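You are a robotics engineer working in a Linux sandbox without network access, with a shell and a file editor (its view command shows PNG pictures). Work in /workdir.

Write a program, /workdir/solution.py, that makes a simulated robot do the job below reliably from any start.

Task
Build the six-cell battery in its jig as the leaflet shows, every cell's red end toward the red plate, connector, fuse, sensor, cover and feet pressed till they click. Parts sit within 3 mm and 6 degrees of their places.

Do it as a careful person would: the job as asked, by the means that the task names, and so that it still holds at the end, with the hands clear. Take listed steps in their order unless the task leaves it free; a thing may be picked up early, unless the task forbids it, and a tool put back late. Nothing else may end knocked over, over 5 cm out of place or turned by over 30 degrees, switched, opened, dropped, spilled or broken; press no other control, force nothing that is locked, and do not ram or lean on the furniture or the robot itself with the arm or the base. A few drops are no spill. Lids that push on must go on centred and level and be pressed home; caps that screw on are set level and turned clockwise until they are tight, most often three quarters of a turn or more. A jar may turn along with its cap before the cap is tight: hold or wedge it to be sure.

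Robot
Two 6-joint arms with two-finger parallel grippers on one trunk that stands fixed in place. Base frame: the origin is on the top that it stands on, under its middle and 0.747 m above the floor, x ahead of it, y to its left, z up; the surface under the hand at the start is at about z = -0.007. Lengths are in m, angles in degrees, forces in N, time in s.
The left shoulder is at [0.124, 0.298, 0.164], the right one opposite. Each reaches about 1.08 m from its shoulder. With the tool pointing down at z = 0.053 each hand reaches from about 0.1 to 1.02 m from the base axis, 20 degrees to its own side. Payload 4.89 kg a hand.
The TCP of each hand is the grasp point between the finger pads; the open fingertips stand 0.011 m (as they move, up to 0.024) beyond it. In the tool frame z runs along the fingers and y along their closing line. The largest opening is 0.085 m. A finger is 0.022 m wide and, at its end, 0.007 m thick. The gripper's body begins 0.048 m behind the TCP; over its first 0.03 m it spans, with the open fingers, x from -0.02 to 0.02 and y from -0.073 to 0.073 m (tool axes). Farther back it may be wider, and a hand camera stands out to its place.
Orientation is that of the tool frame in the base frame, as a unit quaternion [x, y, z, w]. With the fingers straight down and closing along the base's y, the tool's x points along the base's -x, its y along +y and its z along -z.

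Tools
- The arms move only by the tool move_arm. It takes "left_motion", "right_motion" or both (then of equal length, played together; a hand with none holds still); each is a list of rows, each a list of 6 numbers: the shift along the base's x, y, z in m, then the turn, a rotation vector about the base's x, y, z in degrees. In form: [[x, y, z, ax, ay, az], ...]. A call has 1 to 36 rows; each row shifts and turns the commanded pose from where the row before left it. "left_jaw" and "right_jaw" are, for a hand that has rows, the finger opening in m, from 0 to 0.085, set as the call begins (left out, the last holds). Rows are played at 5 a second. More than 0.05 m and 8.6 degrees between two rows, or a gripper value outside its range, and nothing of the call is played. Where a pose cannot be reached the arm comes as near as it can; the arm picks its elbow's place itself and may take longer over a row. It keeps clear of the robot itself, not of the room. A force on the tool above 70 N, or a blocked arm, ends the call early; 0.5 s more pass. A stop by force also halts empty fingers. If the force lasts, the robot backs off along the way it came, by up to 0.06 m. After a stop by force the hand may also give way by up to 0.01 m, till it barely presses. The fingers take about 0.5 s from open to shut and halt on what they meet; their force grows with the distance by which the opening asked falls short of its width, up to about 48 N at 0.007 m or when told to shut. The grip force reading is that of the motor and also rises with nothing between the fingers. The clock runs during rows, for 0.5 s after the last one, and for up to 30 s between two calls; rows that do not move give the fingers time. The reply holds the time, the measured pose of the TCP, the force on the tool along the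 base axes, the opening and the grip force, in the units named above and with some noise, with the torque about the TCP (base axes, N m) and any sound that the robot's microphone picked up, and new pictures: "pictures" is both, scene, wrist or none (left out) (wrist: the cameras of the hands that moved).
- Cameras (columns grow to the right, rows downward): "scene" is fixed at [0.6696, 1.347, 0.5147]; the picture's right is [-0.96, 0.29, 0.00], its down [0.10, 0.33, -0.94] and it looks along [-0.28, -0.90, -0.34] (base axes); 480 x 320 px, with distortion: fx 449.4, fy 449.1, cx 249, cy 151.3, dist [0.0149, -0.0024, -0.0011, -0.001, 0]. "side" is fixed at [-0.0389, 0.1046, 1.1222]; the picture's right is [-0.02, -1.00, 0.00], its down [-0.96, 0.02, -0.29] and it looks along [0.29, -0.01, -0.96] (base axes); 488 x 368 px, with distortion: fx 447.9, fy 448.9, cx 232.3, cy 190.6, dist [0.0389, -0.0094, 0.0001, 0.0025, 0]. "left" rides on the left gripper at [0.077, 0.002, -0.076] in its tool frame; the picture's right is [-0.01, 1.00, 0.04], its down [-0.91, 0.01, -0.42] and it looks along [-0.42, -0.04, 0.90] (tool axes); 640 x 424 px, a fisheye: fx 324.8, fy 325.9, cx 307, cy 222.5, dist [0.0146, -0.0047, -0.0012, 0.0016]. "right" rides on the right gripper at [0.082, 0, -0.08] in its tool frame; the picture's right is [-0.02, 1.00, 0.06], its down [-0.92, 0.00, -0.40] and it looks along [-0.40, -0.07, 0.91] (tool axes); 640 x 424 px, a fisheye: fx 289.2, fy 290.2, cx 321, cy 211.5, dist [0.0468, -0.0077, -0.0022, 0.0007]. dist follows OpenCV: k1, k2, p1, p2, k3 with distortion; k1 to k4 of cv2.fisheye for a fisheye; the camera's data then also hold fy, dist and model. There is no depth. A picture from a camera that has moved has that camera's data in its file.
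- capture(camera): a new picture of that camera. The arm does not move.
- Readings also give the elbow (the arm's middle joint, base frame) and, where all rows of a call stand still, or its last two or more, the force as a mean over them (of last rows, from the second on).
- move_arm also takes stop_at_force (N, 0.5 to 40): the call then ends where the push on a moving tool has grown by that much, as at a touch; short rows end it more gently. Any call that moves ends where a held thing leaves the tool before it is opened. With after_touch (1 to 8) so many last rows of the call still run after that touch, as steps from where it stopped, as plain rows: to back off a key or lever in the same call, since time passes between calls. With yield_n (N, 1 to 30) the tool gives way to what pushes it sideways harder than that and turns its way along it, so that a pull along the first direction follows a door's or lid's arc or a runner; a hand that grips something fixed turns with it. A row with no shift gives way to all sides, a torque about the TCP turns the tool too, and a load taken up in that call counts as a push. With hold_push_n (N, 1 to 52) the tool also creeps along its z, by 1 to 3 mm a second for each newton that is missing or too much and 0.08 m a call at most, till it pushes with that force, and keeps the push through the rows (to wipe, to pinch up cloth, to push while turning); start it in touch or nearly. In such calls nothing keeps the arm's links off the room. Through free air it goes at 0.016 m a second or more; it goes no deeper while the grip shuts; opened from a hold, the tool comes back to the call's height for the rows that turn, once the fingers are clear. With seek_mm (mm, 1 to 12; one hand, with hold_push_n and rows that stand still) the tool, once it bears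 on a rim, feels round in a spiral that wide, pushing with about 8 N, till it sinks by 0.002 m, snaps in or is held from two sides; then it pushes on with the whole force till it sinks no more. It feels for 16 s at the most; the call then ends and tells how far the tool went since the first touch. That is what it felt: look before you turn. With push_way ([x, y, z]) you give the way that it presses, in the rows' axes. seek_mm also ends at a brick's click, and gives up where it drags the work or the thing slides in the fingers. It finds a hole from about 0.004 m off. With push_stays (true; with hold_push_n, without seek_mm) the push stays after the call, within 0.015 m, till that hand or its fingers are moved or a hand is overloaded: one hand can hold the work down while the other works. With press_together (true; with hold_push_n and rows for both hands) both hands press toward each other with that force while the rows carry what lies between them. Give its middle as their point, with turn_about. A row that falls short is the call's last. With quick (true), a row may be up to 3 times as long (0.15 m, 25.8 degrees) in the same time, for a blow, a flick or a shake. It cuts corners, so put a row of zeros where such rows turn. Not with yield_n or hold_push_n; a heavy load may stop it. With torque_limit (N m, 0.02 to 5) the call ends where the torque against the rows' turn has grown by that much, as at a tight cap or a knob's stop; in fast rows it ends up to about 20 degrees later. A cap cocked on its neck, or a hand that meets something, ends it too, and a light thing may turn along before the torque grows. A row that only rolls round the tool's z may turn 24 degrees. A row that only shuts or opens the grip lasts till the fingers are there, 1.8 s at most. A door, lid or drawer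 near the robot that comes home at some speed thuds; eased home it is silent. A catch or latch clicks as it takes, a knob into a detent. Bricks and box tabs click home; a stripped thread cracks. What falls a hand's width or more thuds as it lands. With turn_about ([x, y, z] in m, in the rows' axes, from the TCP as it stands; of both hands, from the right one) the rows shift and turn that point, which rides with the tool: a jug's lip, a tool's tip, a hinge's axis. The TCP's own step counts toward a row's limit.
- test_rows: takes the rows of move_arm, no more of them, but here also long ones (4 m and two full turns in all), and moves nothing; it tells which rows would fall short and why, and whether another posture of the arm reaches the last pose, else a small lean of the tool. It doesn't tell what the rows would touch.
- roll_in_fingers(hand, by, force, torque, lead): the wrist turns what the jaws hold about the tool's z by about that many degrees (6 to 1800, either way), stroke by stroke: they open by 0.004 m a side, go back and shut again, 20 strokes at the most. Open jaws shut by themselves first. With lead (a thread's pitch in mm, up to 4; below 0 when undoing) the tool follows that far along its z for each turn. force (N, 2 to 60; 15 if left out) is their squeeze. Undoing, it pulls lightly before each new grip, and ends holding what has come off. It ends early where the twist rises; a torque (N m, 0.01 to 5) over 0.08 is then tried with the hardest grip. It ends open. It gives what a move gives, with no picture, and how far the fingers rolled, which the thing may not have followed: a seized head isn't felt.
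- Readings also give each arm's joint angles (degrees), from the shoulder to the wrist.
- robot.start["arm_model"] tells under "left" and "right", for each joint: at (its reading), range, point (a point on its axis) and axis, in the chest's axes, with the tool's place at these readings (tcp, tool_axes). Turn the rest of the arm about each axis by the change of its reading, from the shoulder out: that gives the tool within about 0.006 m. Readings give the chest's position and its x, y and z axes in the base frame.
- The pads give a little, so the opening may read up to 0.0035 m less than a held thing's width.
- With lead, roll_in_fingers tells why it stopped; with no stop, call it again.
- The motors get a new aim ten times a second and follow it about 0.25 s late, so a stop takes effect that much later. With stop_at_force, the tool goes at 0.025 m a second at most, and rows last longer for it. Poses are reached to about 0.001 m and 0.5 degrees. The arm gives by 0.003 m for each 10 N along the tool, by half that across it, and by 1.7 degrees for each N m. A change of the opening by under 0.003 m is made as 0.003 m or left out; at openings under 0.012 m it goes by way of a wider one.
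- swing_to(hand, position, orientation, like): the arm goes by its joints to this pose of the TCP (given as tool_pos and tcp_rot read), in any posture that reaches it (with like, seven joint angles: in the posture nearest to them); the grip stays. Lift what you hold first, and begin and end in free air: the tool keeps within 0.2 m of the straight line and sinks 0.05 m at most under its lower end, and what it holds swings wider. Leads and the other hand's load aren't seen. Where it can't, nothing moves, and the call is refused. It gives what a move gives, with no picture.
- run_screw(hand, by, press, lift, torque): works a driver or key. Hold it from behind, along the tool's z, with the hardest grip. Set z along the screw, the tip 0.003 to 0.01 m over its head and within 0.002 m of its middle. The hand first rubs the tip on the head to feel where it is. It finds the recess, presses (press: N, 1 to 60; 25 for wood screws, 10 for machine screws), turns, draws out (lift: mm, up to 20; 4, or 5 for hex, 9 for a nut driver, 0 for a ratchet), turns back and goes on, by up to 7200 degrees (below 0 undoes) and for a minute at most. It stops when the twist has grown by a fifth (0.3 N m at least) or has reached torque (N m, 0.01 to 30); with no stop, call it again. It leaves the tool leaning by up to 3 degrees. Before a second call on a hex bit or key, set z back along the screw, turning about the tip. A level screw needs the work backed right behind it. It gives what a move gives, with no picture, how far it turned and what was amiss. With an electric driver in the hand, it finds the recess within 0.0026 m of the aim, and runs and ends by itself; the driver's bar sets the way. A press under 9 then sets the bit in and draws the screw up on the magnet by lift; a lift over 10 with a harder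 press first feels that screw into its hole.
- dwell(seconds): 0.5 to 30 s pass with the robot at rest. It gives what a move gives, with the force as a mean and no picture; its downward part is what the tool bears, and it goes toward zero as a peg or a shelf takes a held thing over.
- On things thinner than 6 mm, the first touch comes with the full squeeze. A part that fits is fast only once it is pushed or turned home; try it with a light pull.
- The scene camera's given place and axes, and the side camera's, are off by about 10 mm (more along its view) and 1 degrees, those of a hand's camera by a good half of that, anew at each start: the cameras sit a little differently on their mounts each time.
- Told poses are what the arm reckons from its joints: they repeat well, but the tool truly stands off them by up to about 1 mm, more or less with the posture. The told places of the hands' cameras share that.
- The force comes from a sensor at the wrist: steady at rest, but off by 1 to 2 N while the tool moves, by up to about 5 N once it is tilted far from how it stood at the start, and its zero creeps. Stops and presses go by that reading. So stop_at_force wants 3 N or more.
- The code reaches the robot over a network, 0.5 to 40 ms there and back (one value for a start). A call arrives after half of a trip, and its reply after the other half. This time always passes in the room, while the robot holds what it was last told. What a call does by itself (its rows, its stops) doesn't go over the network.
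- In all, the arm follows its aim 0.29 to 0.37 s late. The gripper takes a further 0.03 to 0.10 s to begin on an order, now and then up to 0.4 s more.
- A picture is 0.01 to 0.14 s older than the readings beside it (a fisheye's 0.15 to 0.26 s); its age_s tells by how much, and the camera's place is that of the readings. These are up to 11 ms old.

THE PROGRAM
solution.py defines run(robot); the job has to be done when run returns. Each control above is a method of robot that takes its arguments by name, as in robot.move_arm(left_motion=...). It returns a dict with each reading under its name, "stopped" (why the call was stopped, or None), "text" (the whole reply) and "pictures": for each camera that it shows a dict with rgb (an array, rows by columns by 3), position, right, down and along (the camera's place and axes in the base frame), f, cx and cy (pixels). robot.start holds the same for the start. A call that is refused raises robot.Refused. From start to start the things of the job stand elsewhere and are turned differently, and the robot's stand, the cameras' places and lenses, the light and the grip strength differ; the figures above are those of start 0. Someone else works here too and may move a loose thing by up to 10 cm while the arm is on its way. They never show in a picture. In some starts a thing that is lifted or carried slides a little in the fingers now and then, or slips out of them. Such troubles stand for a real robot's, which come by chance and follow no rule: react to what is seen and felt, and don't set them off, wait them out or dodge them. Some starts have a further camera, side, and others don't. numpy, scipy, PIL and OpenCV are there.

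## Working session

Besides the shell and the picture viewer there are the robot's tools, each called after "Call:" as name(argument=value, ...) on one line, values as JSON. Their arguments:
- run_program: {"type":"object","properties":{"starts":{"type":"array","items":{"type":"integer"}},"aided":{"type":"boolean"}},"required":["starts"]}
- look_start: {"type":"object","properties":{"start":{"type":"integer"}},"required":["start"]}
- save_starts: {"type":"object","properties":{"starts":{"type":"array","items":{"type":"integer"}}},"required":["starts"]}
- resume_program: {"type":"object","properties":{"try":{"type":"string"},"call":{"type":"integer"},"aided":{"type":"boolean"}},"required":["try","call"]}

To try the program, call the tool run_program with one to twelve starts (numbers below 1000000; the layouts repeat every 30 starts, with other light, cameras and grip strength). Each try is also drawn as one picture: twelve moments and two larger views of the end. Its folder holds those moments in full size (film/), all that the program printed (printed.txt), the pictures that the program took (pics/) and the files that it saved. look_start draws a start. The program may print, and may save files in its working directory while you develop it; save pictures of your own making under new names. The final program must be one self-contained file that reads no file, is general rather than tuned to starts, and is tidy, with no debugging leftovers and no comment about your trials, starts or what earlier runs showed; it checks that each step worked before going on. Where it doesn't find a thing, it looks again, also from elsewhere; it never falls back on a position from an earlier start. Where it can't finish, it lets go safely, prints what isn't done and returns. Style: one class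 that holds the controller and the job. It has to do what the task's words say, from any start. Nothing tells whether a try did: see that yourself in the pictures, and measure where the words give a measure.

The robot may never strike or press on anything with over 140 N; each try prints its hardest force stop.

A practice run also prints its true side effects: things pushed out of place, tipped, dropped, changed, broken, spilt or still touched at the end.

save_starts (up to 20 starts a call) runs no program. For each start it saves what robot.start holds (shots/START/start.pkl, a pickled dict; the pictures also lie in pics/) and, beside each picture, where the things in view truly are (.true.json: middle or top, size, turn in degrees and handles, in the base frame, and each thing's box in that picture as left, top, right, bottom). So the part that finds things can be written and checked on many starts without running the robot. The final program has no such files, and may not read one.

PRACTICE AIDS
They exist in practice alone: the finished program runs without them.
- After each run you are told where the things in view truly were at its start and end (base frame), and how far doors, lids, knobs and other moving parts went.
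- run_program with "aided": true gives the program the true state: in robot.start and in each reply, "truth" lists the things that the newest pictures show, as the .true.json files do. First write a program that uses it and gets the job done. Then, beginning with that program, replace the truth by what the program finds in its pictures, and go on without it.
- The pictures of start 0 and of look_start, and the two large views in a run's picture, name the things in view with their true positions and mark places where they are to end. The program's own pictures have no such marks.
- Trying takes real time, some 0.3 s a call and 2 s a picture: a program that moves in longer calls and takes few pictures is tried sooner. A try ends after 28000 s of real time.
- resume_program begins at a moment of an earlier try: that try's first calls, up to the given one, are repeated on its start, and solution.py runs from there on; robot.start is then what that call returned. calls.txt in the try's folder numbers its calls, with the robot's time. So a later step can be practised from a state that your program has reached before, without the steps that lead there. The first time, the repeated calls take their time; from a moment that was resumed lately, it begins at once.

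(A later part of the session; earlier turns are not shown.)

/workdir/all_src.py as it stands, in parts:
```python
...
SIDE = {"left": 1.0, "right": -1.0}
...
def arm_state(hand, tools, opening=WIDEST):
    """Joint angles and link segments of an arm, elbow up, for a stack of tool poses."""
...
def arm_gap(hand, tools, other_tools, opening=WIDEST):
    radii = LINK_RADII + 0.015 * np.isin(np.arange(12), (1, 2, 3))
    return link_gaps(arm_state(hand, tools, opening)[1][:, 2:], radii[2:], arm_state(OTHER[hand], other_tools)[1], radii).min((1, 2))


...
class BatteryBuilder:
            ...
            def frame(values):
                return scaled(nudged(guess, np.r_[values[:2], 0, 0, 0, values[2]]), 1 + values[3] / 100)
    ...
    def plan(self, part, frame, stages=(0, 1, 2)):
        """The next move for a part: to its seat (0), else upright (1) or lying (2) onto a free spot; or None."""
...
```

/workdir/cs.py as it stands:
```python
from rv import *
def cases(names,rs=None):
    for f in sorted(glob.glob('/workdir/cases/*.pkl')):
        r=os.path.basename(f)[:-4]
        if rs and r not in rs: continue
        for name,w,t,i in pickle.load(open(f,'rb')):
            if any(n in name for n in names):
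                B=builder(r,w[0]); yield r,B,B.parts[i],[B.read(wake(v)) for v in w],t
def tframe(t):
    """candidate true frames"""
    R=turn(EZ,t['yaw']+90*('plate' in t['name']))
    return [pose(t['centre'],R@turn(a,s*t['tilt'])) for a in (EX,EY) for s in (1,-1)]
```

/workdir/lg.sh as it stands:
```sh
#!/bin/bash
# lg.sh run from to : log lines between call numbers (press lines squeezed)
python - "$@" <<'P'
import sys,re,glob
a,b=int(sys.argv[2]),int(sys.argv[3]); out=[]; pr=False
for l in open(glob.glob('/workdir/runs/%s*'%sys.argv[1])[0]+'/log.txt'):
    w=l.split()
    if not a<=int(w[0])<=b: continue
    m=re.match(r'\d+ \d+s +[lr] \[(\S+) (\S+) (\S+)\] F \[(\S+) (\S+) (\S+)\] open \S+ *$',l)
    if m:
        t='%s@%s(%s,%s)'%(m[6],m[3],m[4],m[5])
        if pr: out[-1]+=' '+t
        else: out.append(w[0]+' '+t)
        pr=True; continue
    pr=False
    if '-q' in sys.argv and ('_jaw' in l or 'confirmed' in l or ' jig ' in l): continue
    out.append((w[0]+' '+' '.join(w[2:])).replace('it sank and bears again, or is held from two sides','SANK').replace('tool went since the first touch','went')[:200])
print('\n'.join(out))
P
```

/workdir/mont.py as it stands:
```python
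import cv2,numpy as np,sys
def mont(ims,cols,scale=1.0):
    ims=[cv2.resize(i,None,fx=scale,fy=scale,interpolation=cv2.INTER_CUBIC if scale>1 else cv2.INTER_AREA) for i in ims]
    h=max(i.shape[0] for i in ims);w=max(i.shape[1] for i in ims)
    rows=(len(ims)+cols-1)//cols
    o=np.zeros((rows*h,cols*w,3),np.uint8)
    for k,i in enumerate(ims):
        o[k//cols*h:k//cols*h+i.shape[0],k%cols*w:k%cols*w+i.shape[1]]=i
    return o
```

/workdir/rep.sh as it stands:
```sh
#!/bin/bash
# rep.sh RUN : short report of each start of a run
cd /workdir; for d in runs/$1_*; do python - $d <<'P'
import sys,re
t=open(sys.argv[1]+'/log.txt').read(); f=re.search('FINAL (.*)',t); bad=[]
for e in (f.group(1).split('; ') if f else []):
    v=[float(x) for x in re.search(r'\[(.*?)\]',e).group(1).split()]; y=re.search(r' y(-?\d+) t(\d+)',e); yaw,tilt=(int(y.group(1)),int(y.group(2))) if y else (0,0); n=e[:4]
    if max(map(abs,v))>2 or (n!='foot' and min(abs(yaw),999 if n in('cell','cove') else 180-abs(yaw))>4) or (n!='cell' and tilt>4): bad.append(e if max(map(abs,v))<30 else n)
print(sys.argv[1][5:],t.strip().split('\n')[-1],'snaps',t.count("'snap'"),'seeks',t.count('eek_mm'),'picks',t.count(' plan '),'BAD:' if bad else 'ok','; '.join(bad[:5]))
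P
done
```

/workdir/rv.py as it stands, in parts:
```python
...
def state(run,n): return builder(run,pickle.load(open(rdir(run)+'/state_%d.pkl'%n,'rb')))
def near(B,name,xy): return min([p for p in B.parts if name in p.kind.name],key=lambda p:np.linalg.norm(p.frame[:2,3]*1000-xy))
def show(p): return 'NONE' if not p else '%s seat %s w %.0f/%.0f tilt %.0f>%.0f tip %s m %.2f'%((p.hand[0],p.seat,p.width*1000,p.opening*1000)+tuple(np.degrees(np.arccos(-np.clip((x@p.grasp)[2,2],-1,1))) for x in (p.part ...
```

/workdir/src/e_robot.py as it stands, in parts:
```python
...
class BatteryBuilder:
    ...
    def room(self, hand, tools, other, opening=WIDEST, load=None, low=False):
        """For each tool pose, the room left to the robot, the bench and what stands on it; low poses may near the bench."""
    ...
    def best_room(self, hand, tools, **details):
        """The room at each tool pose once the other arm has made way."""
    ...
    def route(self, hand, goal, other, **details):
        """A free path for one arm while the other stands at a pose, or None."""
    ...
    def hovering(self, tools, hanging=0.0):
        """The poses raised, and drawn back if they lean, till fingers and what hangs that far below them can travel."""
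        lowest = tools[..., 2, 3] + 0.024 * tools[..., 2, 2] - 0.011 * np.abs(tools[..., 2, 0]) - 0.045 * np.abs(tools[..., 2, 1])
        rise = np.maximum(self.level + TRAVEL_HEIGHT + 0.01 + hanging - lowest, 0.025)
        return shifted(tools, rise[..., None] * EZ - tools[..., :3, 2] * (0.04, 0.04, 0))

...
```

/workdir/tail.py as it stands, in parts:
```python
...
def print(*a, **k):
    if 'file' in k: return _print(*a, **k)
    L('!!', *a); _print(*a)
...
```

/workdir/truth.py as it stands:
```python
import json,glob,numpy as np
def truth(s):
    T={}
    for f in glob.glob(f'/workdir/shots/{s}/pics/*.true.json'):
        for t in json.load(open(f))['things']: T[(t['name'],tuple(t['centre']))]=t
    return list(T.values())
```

```bash
cd /workdir && cp -r src old/src_016; ./rep.sh 016; ./lg.sh 016_start32 400 520 | cut -c1-220 | head -70
```

```text
016_start32 857 1040s done wall 1012 cpu 161 snaps 1 seeks 0 picks 29 BAD: fuse; sens; cell; cell; cell
016_start33 1085 1273s done wall 1312 cpu 204 snaps 6 seeks 0 picks 24 BAD: foot [-0.7 -0.8 14.4] y-24 t4
016_start34 1007 1117s done wall 1154 cpu 142 snaps 6 seeks 0 picks 21 ok 
016_start36 2979 3324s done wall 3185 cpu 416 snaps 6 seeks 0 picks 35 ok 
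016_start48 1805 1989s done wall 1853 cpu 246 snaps 5 seeks 0 picks 31 BAD: foot
016_start51 1122 1289s done wall 1352 cpu 153 snaps 6 seeks 0 picks 23 BAD: foot [0 0.2 2.2] y-60 t0; foot [-0.7 0.8 2.2] y28 t0; foot [0.1 -0.8 14.2] y-60 t1
405 examined up [0 1 -0] est-true [-0.1 -0 0] yaw -1 tilt 90
405 plan right seat None w 27/39 tilt 0>0 tip [0 -2.2 -0] [208.4 87.7 -3]
408 confirmed [-0.1 0.3 -0 0 -0 0] est-true [-0.1 0.3 0] yaw -1 tilt 90
412 lower -2.6 err [0.1 -0.2 -2.6]
415 r ht_jaw 0.0191 [296.8 -177.8 24.2] F [-0 0 -0] open 26.8/54
420 load [-0.6 -0 0.5 0 -0.1 -0] sup None est-true [-0.3 0.2 -0.3] yaw 0 tilt 90
422 lower 0.2 err [0.1 0.1 0.2]
423 r ht_jaw 0.0311 [208.3 88.2 18.5] F [-0 0 -0] open 30.8/0
425 == connector [208.4 87.7 -3] wall 576
434 examined up [0 1 -0] est-true [0.3 -0.1 0] yaw 0 tilt 90
434 plan left seat None w 27/39 tilt 30>60 tip [-0 2.6 1.5] [208.4 87.7 3.3]
440 confirmed [0.3 0.5 0 0 0 0.5] est-true [0.6 0.5 0] yaw 1 tilt 90
444 lower -1.4 err [-0.5 -0.1 -1.4]
447 l ft_jaw 0.0191 [208.4 74.4 19.4] F [-0 -1 -0] open 26.8/54
452 load [0.3 0 0.4 -0 -0.2 0] sup None est-true [0.7 0.8 -1.2] yaw -0 tilt 0
454 lower -0.4 err [0 0 -0.4]
455 l ft_jaw 0.0311 [208.4 65.2 16.6] F [-1 -1 -0] open 31.6/0
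457 == connector [208.4 87.7 3.3] wall 612
466 examined up [0 -0 1] est-true [0.3 0.6 -0.7] yaw -0 tilt 0
466 plan left seat 0 w 8/20 tilt 0>0 tip [0 0 3.1] [346 41.3 15.8]
469 confirmed [-0.1 0 0 -0 -0 0.3] est-true [0.2 0.7 -0.7] yaw 0 tilt 0
473 lower None err [0.1 0.2 -0.1]
474 l ft_jaw 0 [208.3 87.8 30.4] F [-0 -1 0] open 7.6/55
482 load [-0.4 -0 0.5 0 -0.4 -0] sup None est-true [-0.1 0.2 -0.4] yaw -0 tilt 0
482 jig [0 0.1 0.8 0 0 0.1] shell [0.2 0.2 0.1]
486 lower 4.8 err [0 -0.5 4.8]
490 10@48.6(-0,-0) 14@47.5(-1,0) 18@46.9(-2,2)
496 l [346.2 41.1 43.8] F [1 -1 17] open 7.6/55 {'heard': 'snap'}
499 l ft_jaw 0.0116 [345.8 41.3 43.9] F [-0 -0 -0] open 11.2/0
503 == fuse [110.5 -107.4 -3] wall 654
```

```bash
cd /workdir && cat rv.py; grep -E " (==|plan|!!)" runs/016_start32/log.txt | cut -c1-120 | head -60; ./lg.sh 016_start32 503 560 | cut -c1-260 | head -30
```

```text
"""replay helpers for runs with views.bin"""
from dev import *
import zlib
def rdir(run): return sorted(glob.glob('/workdir/runs/%s*'%run))[0]
def rviews(run):
    out=[]
    with open(rdir(run)+'/views.bin','rb') as f:
        while True:
            try: out.append(pickle.load(f))
            except EOFError: return out
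_K={}
def builder(run,v):
    B=BatteryBuilder.__new__(BatteryBuilder); st=pickle.loads(pickle.dumps(v.state if hasattr(v,'state') else v)); vars(B).update(st)
    if run not in _K: _K.clear(); _K[run]=dict(pickle.loads(zlib.decompress(open(rdir(run)+'/big.bin','rb').read())),kinds=part_kinds(B.scale),jig_shape=jig_model(B.scale))
    vars(B).update(_K[run])
    for p in B.parts: p.kind=B.kinds[p.kind]
    B.bare=B.ground; B.map_battery(); vars(B).setdefault('refused',{h:[] for h in SIDE})
    for p in B.parts: vars(p).setdefault('presses',0)
    if B.load: B.load.part=B.parts[B.load.part]
    return B
def tnear(v,name,p):
    c=[t for t in v.truth if name in t['name']]
    return min(c,key=lambda t:np.linalg.norm(p-np.array(t['centre']))) if c else None
def sheet(ims,cols,name):
    h=max(i.shape[0] for i in ims); w=max(i.shape[1] for i in ims); ims=[np.pad(i,((0,h-i.shape[0]+2),(0,w-i.shape[1]+2),(0,0))) for i in ims]
    ims+=[ims[0]*0]*(-len(ims)%cols); cv2.imwrite('/workdir/v/%s.png'%name,np.vstack([np.hstack(ims[k:k+cols]) for k in range(0,len(ims),cols)]))
def state(run,n): return builder(run,pickle.load(open(rdir(run)+'/state_%d.pkl'%n,'rb')))
def near(B,name,xy): return min([p for p in B.parts if name in p.kind.name],key=lambda p:np.linalg.norm(p.frame[:2,3]*1000-xy))
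def show(p): return 'NONE' if not p else '%s seat %s w %.0f/%.0f tilt %.0f>%.0f tip %s m %.2f'%((p.hand[0],p.seat,p.width*1000,p.opening*1000)+tuple(np.degrees(np.arccos(-np.clip((x@p.grasp)[2,2],-1,1))) for x in (p.part.frame,p.goal))+((placed(p.grasp,tip_reach(p.width)*EZ)*1000).round(),getattr(p,'merit',0)))
81 81s == shell [431.9 364.7 8.4] wall 220
90 121s  plan left seat 0 w 56/68 tilt 0>0 tip [0 0 -5.6] [328.1 61.6 12.4]
98 133s !! shell: the fingers didn't close on the shell
101 135s == shell [431.7 364.1 8.4] wall 255
110 149s  plan left seat 0 w 56/68 tilt 0>0 tip [0 0 -6.6] [328.1 61.6 12.4]
143 183s == minus plate [183.8 235.3 1.4] wall 297
152 194s  plan right seat 0 w 5/17 tilt 0>0 tip [0 0 1.2] [340.8 163.9 13.8]
188 234s == link plate [222.6 158.8 1.4] wall 338
197 244s  plan left seat 0 w 5/17 tilt 0>0 tip [0 0 0.2] [329.2 96.2 13.8]
237 285s == link plate [340.3 394.5 7.4] wall 382
246 295s  plan left seat 1 w 5/17 tilt 0>0 tip [0 0 1.2] [317.2 28.7 13.8]
279 331s == plus plate [248.7 419.9 1.4] wall 421
288 343s  plan left seat None w 5/17 tilt 30>30 tip [3.9 -0 1.2] [187.3 81.4 1.4]
306 372s == plus plate [187.3 81.4 1.4] wall 460
321 395s  plan right seat 0 w 5/17 tilt 0>0 tip [0 0 1.2] [305 -38.9 13.8]
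354 424s == board [438.2 -27.4 1.9] wall 501
363 434s  plan right seat 0 w 3/15 tilt 0>0 tip [-8 0 1.7] [356.8 99.5 14.3]
396 470s == connector [296.9 -178.2 3] wall 542
405 480s  plan right seat None w 27/39 tilt 0>0 tip [0 -2.2 -0] [208.4 87.7 -3]
425 507s == connector [208.4 87.7 -3] wall 576
434 517s  plan left seat None w 27/39 tilt 30>60 tip [-0 2.6 1.5] [208.4 87.7 3.3]
457 551s == connector [208.4 87.7 3.3] wall 612
466 562s  plan left seat 0 w 8/20 tilt 0>0 tip [0 0 3.1] [346 41.3 15.8]
503 594s == fuse [110.5 -107.4 -3] wall 654
524 618s  plan left seat None w 15/27 tilt 53>37 tip [-0 7 -0.6] [219.8 95.7 1.7]
527 625s !! fuse: there is no free way for the left arm
530 627s == fuse [110.5 -107.7 -3] wall 681
545 647s  plan left seat None w 15/27 tilt 53>37 tip [-0 7 -0.6] [219.8 95.7 1.7]
548 653s !! fuse: there is no free way for the left arm
551 655s == fuse [110.3 -107.5 -3] wall 702
566 675s  plan left seat None w 15/27 tilt 53>37 tip [-0 7 -0.6] [219.8 95.7 1.7]
569 682s !! fuse: there is no free way for the left arm
572 683s == fuse [110.2 -107.7 -3] wall 723
588 706s  plan left seat None w 15/27 tilt 53>37 tip [-0 7 -0.6] [219.8 95.7 1.7]
591 713s !! fuse: there is no free way for the left arm
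594 715s == fuse [110.5 -107.4 -3] wall 745
609 730s  plan left seat None w 15/27 tilt 53>37 tip [-0 7 -0.6] [219.8 95.7 1.7]
615 737s !! fuse: there is no free way for the left arm
618 739s == fuse [110.1 -107.5 -3] wall 766
627 751s  plan left seat None w 15/27 tilt 53>37 tip [-0 7 -0.6] [219.8 95.7 1.7]
633 760s !! fuse: there is no free way for the left arm
636 762s == fuse [110.3 -107.4 -3] wall 783
645 774s  plan left seat None w 15/27 tilt 53>37 tip [-0 7 -0.6] [219.8 95.7 1.7]
651 783s !! fuse: there is no free way for the left arm
654 785s == fuse [110.3 -107.4 -3] wall 801
663 797s  plan left seat None w 15/27 tilt 53>37 tip [-0 7 -0.6] [219.8 95.7 1.7]
669 806s !! fuse: there is no free way for the left arm
672 808s == fuse [110.2 -107.4 -3] wall 819
681 820s  plan left seat None w 15/27 tilt 53>37 tip [-0 7 -0.6] [219.8 95.7 1.7]
687 829s !! fuse: there is no free way for the left arm
690 830s == fuse [110.3 -107.5 -3] wall 837
699 842s  plan left seat None w 15/27 tilt 53>37 tip [-0 7 -0.6] [219.8 95.7 1.7]
705 851s !! fuse: there is no free way for the left arm
708 853s == fuse [110.2 -107.4 -3] wall 854
717 865s  plan left seat None w 15/27 tilt 53>37 tip [-0 7 -0.6] [219.8 95.7 1.7]
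723 874s !! fuse: there is no free way for the left arm
726 876s == fuse [110.4 -107.5 -3] wall 872
735 888s  plan left seat None w 15/27 tilt 53>37 tip [-0 7 -0.6] [219.8 95.7 1.7]
741 897s !! fuse: there is no free way for the left arm
744 899s == fuse [110.2 -107.4 -3] wall 890
503 == fuse [110.5 -107.4 -3] wall 654
524 examined up [0 1 -0] est-true [0.5 0.3 0] yaw 0 tilt 90
524 plan left seat None w 15/27 tilt 53>37 tip [-0 7 -0.6] [219.8 95.7 1.7]
527 !! fuse: there is no free way for the left arm
528 l ft_jaw 0.085 [415 470.3 315.8] F [0 -1 -1] open 85.2/0
530 == fuse [110.5 -107.7 -3] wall 681
545 examined up [0 1 -0] est-true [0.3 0.5 0] yaw 0 tilt 90
545 plan left seat None w 15/27 tilt 53>37 tip [-0 7 -0.6] [219.8 95.7 1.7]
548 !! fuse: there is no free way for the left arm
549 l ft_jaw 0.085 [415.1 470.2 315.6] F [-0 -1 -1] open 85.2/0
551 == fuse [110.3 -107.5 -3] wall 702
```

```bash
cd /workdir && cat src/a_kin.py | sed -n 95,232p
```

```text
def box_gap(points, frame, half):
    """The signed distance of points from a box."""
    excess = np.abs((points - frame[:3, 3]) @ frame[:3, :3]) - half
    return np.linalg.norm(np.maximum(excess, 0), axis=-1) + np.minimum(excess.max(-1), 0)


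# ---------------------------------------------------------------- the arms

SIDE = {"left": 1.0, "right": -1.0}
OTHER = {"left": "right", "right": "left"}
BASE = {hand: np.array([0.06, 0.42 * side, 0.1638]) for hand, side in SIDE.items()}
UPPER_ARM, FOREARM, WRIST_OFFSET, WRIST_LINK, TOOL_LENGTH = 0.425, 0.392, 0.134, 0.1, 0.242
JOINT_LOW = np.array([-165, -90, 14, -60, 22, -171])
JOINT_HIGH = np.array([165, 108, 161, 268, 158, 171])
LINK_RADII = np.array([0.071, 0.063, 0.041, 0.06, 0.035, 0.041, 0.036, 0.038, 0.014, 0.007, 0.006, 0.006])
LINK_BULK = np.array([0.079, 0.065, 0.05, 0.06, 0.045, 0.048, 0.048, 0.045, 0.022, 0.03, 0.013, 0.013])
POST = np.array([[[[0, 0, -0.05], [0, 0, 0.034]], [[0.052, 0, 0.098], [-0.09, 0, 0.098]], [[0, 0, 0.094], [-0.158, 0, 0.8]]]])
POST_RADII, POST_BULK = np.array([0.031, 0.005, 0.0]), np.array([0.057, 0.031, 0.025])
SELF_MARGIN, ARMS_APART = 0.025, 0.065
PARK_JOINTS = [(pan, -22, 112, 90, 90, 0) for pan in (0, -30, -70, 35, -120, 70)]
ROW_UNITS = np.array([MM, MM, MM, 1, 1, 1])
WIDEST = 0.085
PAD_WIDTH, PAD_THICKNESS, PAD_LENGTH = 0.022, 0.0075, 0.0375


def tip_reach(opening):
    """How far the fingertips stand beyond the TCP."""
    return np.interp(opening, (0, 0.008, 0.018, 0.026, 0.035, 0.045, 0.055, 0.063, 0.07, 0.078, 0.0853),
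                     (0.0241, 0.0243, 0.0242, 0.0238, 0.023, 0.0217, 0.0198, 0.0179, 0.0159, 0.0132, 0.0104))


def arm_state(hand, tools, opening=WIDEST):
    """Joint angles and link segments of an arm, elbow up, for a stack of tool poses."""
    tools = np.asarray(tools).reshape(-1, 4, 4)
    side, base = SIDE[hand], BASE[hand]
    x, y, z, tcp = (tools[:, :3, k] for k in range(4))
    wrist3 = tcp - TOOL_LENGTH * z
    radius = np.maximum(np.linalg.norm((wrist3 - base)[:, :2], axis=1), WRIST_OFFSET)
    pan = np.radians(heading(wrist3 - base)) + side * np.arcsin(WRIST_OFFSET / radius)
    ahead = np.stack([np.cos(pan), np.sin(pan), 0 * pan], 1)
    inward = side * np.cross(ahead, EZ)
    pitch = np.arctan2(-dot(z, ahead), -z[:, 2])
    link = ahead * np.cos(pitch)[:, None] - EZ * np.sin(pitch)[:, None]
    wrist2 = wrist3 - WRIST_LINK * link
    out, up = dot(wrist2 - base, ahead), (wrist2 - base)[:, 2]
    bend = np.arccos(np.clip((out ** 2 + up ** 2 - UPPER_ARM ** 2 - FOREARM ** 2) / (2 * UPPER_ARM * FOREARM), -1, 1))
    lift = np.arctan2(out, up) - np.arctan2(FOREARM * np.sin(bend), UPPER_ARM + FOREARM * np.cos(bend))
    swing = np.arccos(np.clip(dot(z, inward), -1, 1))
    roll = np.arctan2(side * dot(np.cross(link, x), z), -dot(link, x))
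    joints = np.degrees(np.stack([-side * pan, lift, bend, lift + bend - pitch, swing, roll], 1))
    root = np.broadcast_to(base, tcp.shape)
    elbow = root + UPPER_ARM * (ahead * np.sin(lift)[:, None] + EZ * np.cos(lift)[:, None])
    spread = (opening / 2 + 0.002) * y
    knuckles = 0.057 * y
    tip = tcp + (tip_reach(opening) - 0.008) * z
    links = [(root - 0.16 * EZ, root + 0.02 * EZ),
             (root + 0.038 * inward, root + 0.158 * inward),
             (root + 0.138 * inward, elbow + 0.138 * inward),
             (elbow + 0.027 * inward, elbow + 0.147 * inward),
             (elbow + 0.007 * inward, wrist2 - 0.127 * inward),
             (wrist2 - 0.147 * inward, wrist2 - 0.007 * inward),
             (wrist2 - 0.02 * link, wrist3),
             (wrist3 - 0.02 * z, tcp - 0.09 * z),
             (tcp - 0.057 * z - knuckles, tcp - 0.057 * z + knuckles),
             (tcp - 0.1 * z + 0.04 * x, tcp - 0.098 * z + 0.082 * x),
             (tcp - 0.03 * z + spread, tip + spread),
             (tcp - 0.03 * z - spread, tip - spread)]
    return joints, np.array(links).transpose(2, 0, 1, 3)


def tool_poses(hand, joints):
    """The tool poses for a stack of joint angles."""
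    side = SIDE[hand]
    pan, lift, bend, wrist, swing, roll = np.radians(joints).T[..., None]
    ahead = EX * np.cos(pan) - side * EY * np.sin(pan)
    inward, pitch = side * np.cross(ahead, EZ), lift + bend - wrist
    link = ahead * np.cos(pitch) - EZ * np.sin(pitch)
    z = inward * np.cos(swing) - np.sin(swing) * (ahead * np.sin(pitch) + EZ * np.cos(pitch))
    x = side * np.sin(roll) * np.cross(z, link) - link * np.cos(roll)
    place = (BASE[hand] + ahead * (UPPER_ARM * np.sin(lift) + FOREARM * np.sin(lift + bend))
             + EZ * (UPPER_ARM * np.cos(lift) + FOREARM * np.cos(lift + bend))
             + WRIST_OFFSET * inward + WRIST_LINK * link + TOOL_LENGTH * z)
    return pose(place, np.stack([x, np.cross(z, x), z], -1))


def link_gaps(links, radii, others, other_radii):
    """The gaps between each of a stack of arms' links and each of some other links."""
    gaps = segment_gap(links[:, :, None, 0], links[:, :, None, 1], others[:, None, :, 0], others[:, None, :, 1])
    return gaps - radii[:, None] - other_radii


def arm_gap(hand, tools, other_tools, opening=WIDEST):
    radii = LINK_RADII + 0.015 * np.isin(np.arange(12), (1, 2, 3))
    return link_gaps(arm_state(hand, tools, opening)[1][:, 2:], radii[2:], arm_state(OTHER[hand], other_tools)[1], radii).min((1, 2))


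def posture_gap(hand, tools, other_tools):
    """How far apart, in degrees of the big joints, an arm's postures for tool poses are."""
    return np.abs((arm_state(hand, tools)[0][:, None] - arm_state(hand, other_tools)[0]) * (1, 1, 1, 0.4, 0.4, 0.15)).max(-1)


def robot_clearance(hand, tools, other_tools, opening=WIDEST):
    """For each tool pose, the room left to the robot's own parts; negative out of reach."""
    joints, links = arm_state(hand, tools, opening)
    gap = np.min([link_gaps(links[:, 5:], LINK_RADII[5:], links[:, :3], LINK_RADII[:3]).min((1, 2)),
                  link_gaps(links[:, 3:], LINK_RADII[3:], POST, POST_RADII).min((1, 2)), arm_gap(hand, tools, other_tools, opening)], 0)
    return np.where(((joints > JOINT_LOW) & (joints < JOINT_HIGH)).all(1), gap - SELF_MARGIN, -1.0)


def robot_balls(hand, tool, other_tool):
    """Middles and radii of balls that fill what a hand's camera may see of the post and the arms."""
    links = np.vstack([POST[0], arm_state(hand, tool)[1][0, :6], arm_state(OTHER[hand], other_tool)[1][0]])
    return np.linspace(links[:, 0], links[:, 1], 12).reshape(-1, 3), np.tile(np.r_[POST_BULK, LINK_BULK[:6], LINK_BULK], 12)


def rows_through(start, targets):
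    """The rows, rounded as the robot rounds them, that lead through poses; and the poses before and after each."""
    rows, poses = [], [start]
    for target in targets:
        count = max(np.linalg.norm((target - poses[-1])[:3, 3]) / 0.045, np.linalg.norm(turn_between(poses[-1], target)) / 8, 1)
        for left in range(int(np.ceil(count)), 0, -1):
            step = (step_between(poses[-1], target) / left).round(1)
            rows.append((step * ROW_UNITS).tolist())
            poses.append(nudged(poses[-1], step))
    return rows, np.array(poses)


def arc(hand, start, goal):
    """Tool poses, about a row apart, along which the joints turn evenly and the height changes evenly."""
    ends = arm_state(hand, [start, goal])[0]
    path = tool_poses(hand, np.linspace(*ends, 40))
    twists = np.degrees(Rotation.from_matrix(path[1:, :3, :3] @ path[:-1, :3, :3].transpose(0, 2, 1)).magnitude())
    effort = np.r_[0, np.maximum(np.linalg.norm(np.diff(path[:, :3, 3], axis=0), axis=1) / 0.043, twists / 7.8).cumsum()]
    shares = np.interp(np.linspace(0, effort[-1], int(effort[-1]) + 2), effort, np.linspace(0, 1, 40))[1:-1]
    path = tool_poses(hand, ends[0] + shares[:, None] * (ends[1] - ends[0]))
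    path[:, 2, 3] = start[2, 3] + shares * (goal[2, 3] - start[2, 3])
    return np.concatenate([path, [goal]])
```

```bash
cd /workdir && cat dev.py | head -30; cat t_stress.py; cat > t1.py <<'E'
from rv import *
B=state('016_start32',551); p=near(B,'fuse',(110,-107))
pl=B.plan(p,p.frame); print(show(pl))
g=p.frame@pl.grasp; hv=B.hovering(g,0.015)
print(hv.round(3), arm_state('left',[g,hv])[0], {h:arm_state(h,B.aim[h])[0] for h in SIDE})
print('room',B.best_room('left',hv[None]),B.best_room('left',hv[None],opening=pl.opening))
for park in B.parks['right']: print(B.room('left',hv,park,opening=pl.opening)*1000, arm_gap('left',[hv],park)*1000, B.room('right',park,hv)*1000, B.route('left',hv,park,opening=pl.opening) is not None)
E
python t1.py
```

```text
import glob,pickle,sys,time,os
with open('/tmp/all_src%d'%os.getpid(),'w') as _o: _o.write(''.join(open(f).read() for f in sorted(glob.glob('/workdir/src/*.py'))))
os.replace('/tmp/all_src%d'%os.getpid(),'/workdir/all_src.py')
from all_src import *
from mont import mont
from truth import truth
np.set_printoptions(precision=2,suppress=True,linewidth=170)
def gam(a,g=0.6): return (255*(np.clip(a,0,255)/255.)**g).astype(np.uint8)
def oldviews(run):
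    CAL=np.load('cal0.npy'); out=[]
    for tag,h,r in pickle.load(open(f'runs/{run}/log.pkl','rb')):
        p=r['pictures'][h]; told=pose(p['position'],Rotation.from_matrix(np.stack([p['right'],p['down'],p['along']],1)).as_matrix())
        v=Record(hand=h,tag=tag,told=told,camera=told@nudged(pose(),CAL[0 if h=='right' else 1][11:]),image=p['rgb'].astype(np.float32),focal=np.array([p['f'],p['fy']]),centre=np.array([p['cx'],p['cy']]),distortion=p['dist'])
        v.lit=np.ones((424,640),np.float32); v.clear=v.lit.copy()
        if h+'_tool_pos' in r:
            v.tool=pose(r[h+'_tool_pos'],Rotation.from_quat(r[h+'_tcp_rot']).as_matrix()); v.opening=r[h+'_opening']
            for _,c in gripper_solids(v.opening): blank_out(v,placed(v.tool,c*MM))
        out.append(v)
    return out
def draw(v,items,size=400,g=.7,pad=12,masked=True,centre=None):
    P=np.vstack([project(v,placed(f,m.corners)) for m,f in (items if centre is None else [centre])]); lo,hi=P.min(0)-pad,P.max(0)+pad
    k=size/(hi-lo).max(); wh=np.maximum(((hi-lo)*k).astype(int),8)
    a=cv2.warpAffine(gam(v.image[:,:,::-1],g),np.array([[k,0,-lo[0]*k],[0,k,-lo[1]*k]]),(int(wh[0]),int(wh[1])),flags=cv2.INTER_CUBIC)
    for m,f in items:
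        mid,sp=edges_in_sight(v,v.camera,m,f)
        for p,q in zip((project(v,placed(f,mid-sp*.22))-lo)*k*16,(project(v,placed(f,mid+sp*.22))-lo)*k*16):
            cv2.line(a,tuple(map(int,p)),tuple(map(int,q)),(255,0,255),1,cv2.LINE_AA,4)
    return a
def grid(v,F,z,cx,cy,w,h,res,S=.9411,g=.6,plane='xy'):
    ax,ay={'xy':(0,1),'xz':(0,2),'yz':(1,2)}[plane]; az=3-ax-ay
"""random awkward places: plan chains"""
from rv import *
seed=int(sys.argv[1]); rng=np.random.default_rng(seed); run,n=(('015_start51',124),('015_start44',220),('015_start33',0),('015_start34',0))[seed%4]
fs=sorted(int(f.split('_')[-1][:-4]) for f in glob.glob(rdir(run)+'/state_*')); B=next(b for b in (state(run,k) for k in fs) if b.fitted('shell'))
shell=B.fitted('shell'); bad=0; t0=time.time(); N=int(os.environ.get('K',40)); names=os.environ.get('N','cell,link plate,board,connector,fuse,sensor,foot').split(','); L=[]
for it in range(N):
    k=B.kinds[names[it%len(names)]]
    while True:
        w=rng.integers(4); r=rng.uniform(.1,.2) if w<2 else rng.uniform(.075,.15) if w==2 else rng.uniform(.2,.5); a=rng.uniform(-90,90)
        c=(BASE[('left','right')[w]]*[1,1,0] if w<2 else 0)+turn(EZ,a)@EX*r; ri=rng.integers(len(k.rests)); fl=k.flips[rng.integers(len(k.flips))] if os.environ.get('F') else np.eye(3)
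        F=B.settled(k.model,pose(c,turn(EZ,rng.uniform(0,360))@k.rests[ri]@fl)); P=placed(F,k.model.corners)
        if np.ptp(under(B.ground,placed(F,1.2*k.model.points)))<.001 and min(np.linalg.norm(P[:,:2]-BASE[h][:2],axis=1).min() for h in SIDE)>.085 and np.linalg.norm(P[:,:2],axis=1).min()>.06 and F[2,3]<B.level+.025: break
    p=Record(kind=k,frame=F,seat=None,presses=0); B.parts=shell+[p]; out=[]
    for step in range(5):
        m=B.plan(p,p.frame); out.append(show(m))
        if not m or m.seat is not None: break
        p.frame=m.goal
    L.append(len(out))
    if not m or m.seat is None: bad+=1; print(seed,k.name,'LRPF'[w],'r%.0f a%.0f'%(r*1000,a),'yaw %.0f'%(wrapped(heading(F[:3,0])-a)%180),'up',F[2,:3].round().astype(int),len(out))
print(99,seed,'scale %.2f'%B.scale,bad,'/',N,np.bincount(L),'%.0fs'%(time.time()-t0))
l seat None w 15/27 tilt 53>37 tip [-0.  7. -1.] m 0.69
[[ 0.45  0.66  0.6   0.07]
 [ 0.4  -0.75  0.53 -0.14]
 [ 0.8   0.   -0.6   0.08]
 [ 0.    0.    0.    1.  ]] [[ 87.81  42.12  87.58  89.68 128.2  -36.36]
 [ 89.88  39.99  79.75  78.51 126.85 -34.39]] {'left': array([[-29.97, -21.87, 108.27,  86.39,  90.03,  -0.01]]), 'right': array([[  0.03, -21.97, 111.97,  89.97,  90.03,   0.01]])}
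room [0.03] [0.03]
[-61.85] [-32.85] [-37.61] False
[-47.02] [-18.02] [-47.02] False
[25.2] [54.2] [-2.5] True
[-84.33] [-55.33] [-62.76] False
[25.8] [95.22] [-137.38] True
[-74.85] [-45.85] [-74.85] False
```

```bash
cd /workdir && for r in 33 36 48; do echo == $r; grep -E " !!" runs/016_start$r/log.txt | cut -c1-70 | awk '{$2="";print}' | head -26 | tr '\n' ';'; echo; done; ./lg.sh 016_start33 95 135 | cut -c1-200
```

```text
== 33
110  !! shell: the left arm stopped short: stopped in row 7 (left;292  !! plus plate: the right arm stopped short: stopped in row 12;560  !! sensor: the fingers didn't close on the sensor;985  !! foot: there is no free way for the left arm;1008  !! foot: there is no free way for the right arm;1023  !! foot: no hand can look there;1085  !! The battery is built.;
== 36
246  !! link plate: the left arm stopped short: stopped in row 21;399  !! board: the board wasn't where it had been seen;480  !! board: no board was found;537  !! board: the board wasn't where it had been seen;591  !! board: the board wasn't where it had been seen;621  !! board: the board wasn't where it had been seen;675  !! board: the board wasn't where it had been seen;756  !! board: no board was found;822  !! board: the board wasn't where it had been seen;903  !! board: no board was found;987  !! board: no board was found;1463  !! fuse: the fuse didn't go into its seat;1488  !! fuse: the fuse wasn't where it had been seen;1622  !! fuse: the fuse didn't go into its seat;1766  !! fuse: the fuse didn't go into its seat;1907  !! fuse: the fuse didn't go into its seat;2049  !! fuse: the fuse didn't go into its seat;2373  !! cell: the left arm stopped short: stopped in row 11 (lef;2404  !! cell: the left arm stopped short: stopped in row 11 (lef;2433  !! cell: the fingers didn't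 close on the cell;2457  !! cell: the cell has moved;2480  !! cell: the fingers didn't close on the cell;2501  !! cell: the cell has moved;2573  !! cell: there is no way to take the cell;2979  !! The battery is built.;
== 48
212  !! shell: the shell didn't go into its seat;503  !! link plate: the left arm stopped short: stopped in row 5 (;539  !! link plate: the left arm stopped short: stopped in row 11;689  !! board: the right arm stopped short: stopped in row 2 (righ;990  !! cell: the right arm can't go that way;1011  !! cell: the left arm can't go that way;1082  !! cell: the right arm can't go that way;1101  !! cell: the left arm can't go that way;1157  !! cell: the cell isn't home in its seat;1511  !! foot: the foot wasn't where it had been seen;1569  !! foot: there is no way to take the foot;1581  !! foot: there is no way to take the foot;1593  !! foot: there is no way to take the foot;1605  !! foot: there is no way to take the foot;1617  !! foot: there is no way to take the foot;1629  !! foot: there is no way to take the foot;1641  !! foot: there is no way to take the foot;1653  !! foot: there is no way to take the foot;1665  !! foot: there is no way to take the foot;1677  !! foot: there is no way to take the foot;1689  !! foot: there is no way to take the foot;1701  !! foot: there is no way to take the foot;1713  !! foot: there is no way to take the foot;1725  !! foot: there is no way to take the foot;1737  !! foot: there is no way to take the foot;1749  !! foot: there is no way to take the foot;
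97 lower None err [0 -0.2 -0.3]
98 l ft_jaw 0.046 [401.5 309.8 24.9] F [-0 1 2] open 54.0/32
106 load [-0 0 5.9 0.1 -0.1 0] sup None est-true [-0.3 -0.2 1.5] yaw 0 tilt 0
106 jig [0.1 0.7 0.2 0 -0 0] shell
110 l _force 8 [263.6 -17.8 37.6] F [-10 3 9] open 47.3/9 TOUCH
110 !! shell: the left arm stopped short: stopped in row 7 (left hand): the force on the tool changed by as much as was asked; the commanded pose now lies on the row's line, as far along as the tool g
111 l ft_jaw 0.0533 [262.6 -17.6 38.6] F [0 1 1] open 53.5/0
113 == shell [263.7 -17.9 17.9] wall 260
122 examined up [-0 -0 1] est-true [-0.5 0.4 0.5] yaw 0 tilt 0
125 jig [0.2 0.2 0.2 -0 -0 -0.1] shell
129 lower 0.4 err [-0.5 -0.3 0.4]
133 == minus plate [438.5 30.6 3.2] wall 284
```

```bash
cd /workdir && grep -E "stock" runs/016_start36/log.txt | cut -c1-600 | head -16; ./lg.sh 016_start36 380 1120 -q | grep -v stock | cut -c1-160 | head -50; cat vw.py sc.py
```

```text
78 75s stock cover [603 466] 0.72; shell [409 394] 0.64; cell [155 -91] 0.65; cell [452 0] 0.58; cell [268 -35] 0.62; cell [319 -268] 0.55; cell [184 -385] 0.46; cell [441 82] 0.63; plus [301 377] 0.41; fuse [264 -270] 0.48; senso [246 122] 0.70; minus [460 157] 0.50; link [190 150] 0.51; link [275 475] 0.46; foot [404 -32] 0.39; foot [107 89] 0.39; conne [324 -203] 0.28 MISSING ['board']
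384 443s stock board [247 -31] 0.17 MISSING []
399 472s stock MISSING ['board']
438 505s stock MISSING ['board']
480 549s stock MISSING ['board']
522 592s stock board [254 -29] 0.13 MISSING []
537 624s stock MISSING ['board']
576 658s stock board [254 -30] 0.13 MISSING []
591 687s stock board [141 -360] 0.26 MISSING []
621 728s stock MISSING ['board']
660 762s stock board [253 -29] 0.15 MISSING []
675 793s stock MISSING ['board']
714 829s stock MISSING ['board']
756 873s stock MISSING ['board']
798 917s stock board [164 -465] 0.16 MISSING []
822 954s stock MISSING ['board']
384 == board [247.1 -31.8 9.3] wall 527
399 !! board: the board wasn't where it had been seen
480 !! board: no board was found
522 == board [254.5 -29.6 9.1] wall 677
537 !! board: the board wasn't where it had been seen
576 == board [254.7 -30.6 6.6] wall 742
591 !! board: the board wasn't where it had been seen
594 == board [141.6 -360.6 8.3] wall 769
621 !! board: the board wasn't where it had been seen
660 == board [253.8 -29.4 6] wall 834
675 !! board: the board wasn't where it had been seen
756 !! board: no board was found
798 == board [164.1 -465.9 5.2] wall 987
822 !! board: the board wasn't where it had been seen
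903 !! board: no board was found
987 !! board: no board was found
1071 == board [445.1 -192.4 7.2] wall 1277
1080 examined up [0 0 1] est-true [0.3 0.9 -0.9] yaw 0 tilt 0
1080 plan right seat 0 w 3/15 tilt 1>0 tip [-8 0 2] [367.7 154.8 20.8]
1087 lower None err [-0.4 0.3 0.6]
1099 load [-0.3 -0.2 1.5 0.1 -0.1 -0.4] sup None est-true [1.2 -0.8 -2.4] yaw 0 tilt 1
1103 lower None err [0.3 0.3 -2.2]
1112 lower -0.9 err [0.4 0.3 -0.9]
1116 == connector [325 -203.6 9.3] wall 1321
"""vw.py run n1 n2 ... : crops round the shell (or -a whole pictures) of views with those call numbers"""
from rv import *
args=[a for a in sys.argv[2:] if not a.startswith('-')]
V=[v for v in rviews(sys.argv[1]) if any((int(a.split(':')[0])<=v.n<=int(a.split(':')[-1])) for a in args)]
ims=[]
for v in V:
    B=builder(sys.argv[1],v); wake(v)
    if '-a' in sys.argv: a=gam(v.image[:,:,::-1],.7).copy()
    else:
        P=project(v,placed(B.jig,CORNERS*[.12,.04,.02]+[0,0,.02])); lo=np.clip(P.min(0),0,[640,424]).astype(int); hi=np.clip(P.max(0),0,[640,424]).astype(int)
        a=gam(v.image[lo[1]:hi[1],lo[0]:hi[0],::-1],.7); k=min(640/a.shape[1],480/a.shape[0]); a=cv2.resize(a,None,fx=k,fy=k,interpolation=cv2.INTER_CUBIC)
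    cv2.putText(a,'%d %s'%(v.n,v.tag),(3,14),0,.5,(0,255,255)); ims.append(a)
sheet(ims,2 if len(ims)<5 else 3,'x')
"""sc.py run:n ... [-t] : raw crop + overlay (found, or -t true pose) of examine cases"""
from cs import *
res={**pickle.load(open('cases/res0.bin','rb')),**pickle.load(open('cases/res1.bin','rb'))}; ims=[]
for a in sys.argv[1:]:
    if a[0]=='-': continue
    f,n=a.split(':'); f=f[:3]+'_start'+f[4:]
    for name,w,t,i in pickle.load(open('cases/%s.pkl'%f,'rb')):
        if w[0].n!=int(n): continue
        B=builder(f,w[0]); p=B.parts[i]; w=[wake(v) for v in w]; k=p.kind; F=res.get((f,w[0].n),p.frame)
        if '-t' in sys.argv: F=B.refine(k.model,tframe(t)[0],w,(.7,.7,.5,.1,.1,1))[0]
        for v in w: ims+=[draw(v,[],int(os.environ.get("Z",300)),centre=(k.model,F),g=1.3 if 'link' in name else .7),draw(v,[(k.model,F)],int(os.environ.get("Z",300)),g=1.3 if 'link' in name else .7)]
sheet(ims,1200//int(os.environ.get("Z",300)),'x')
```

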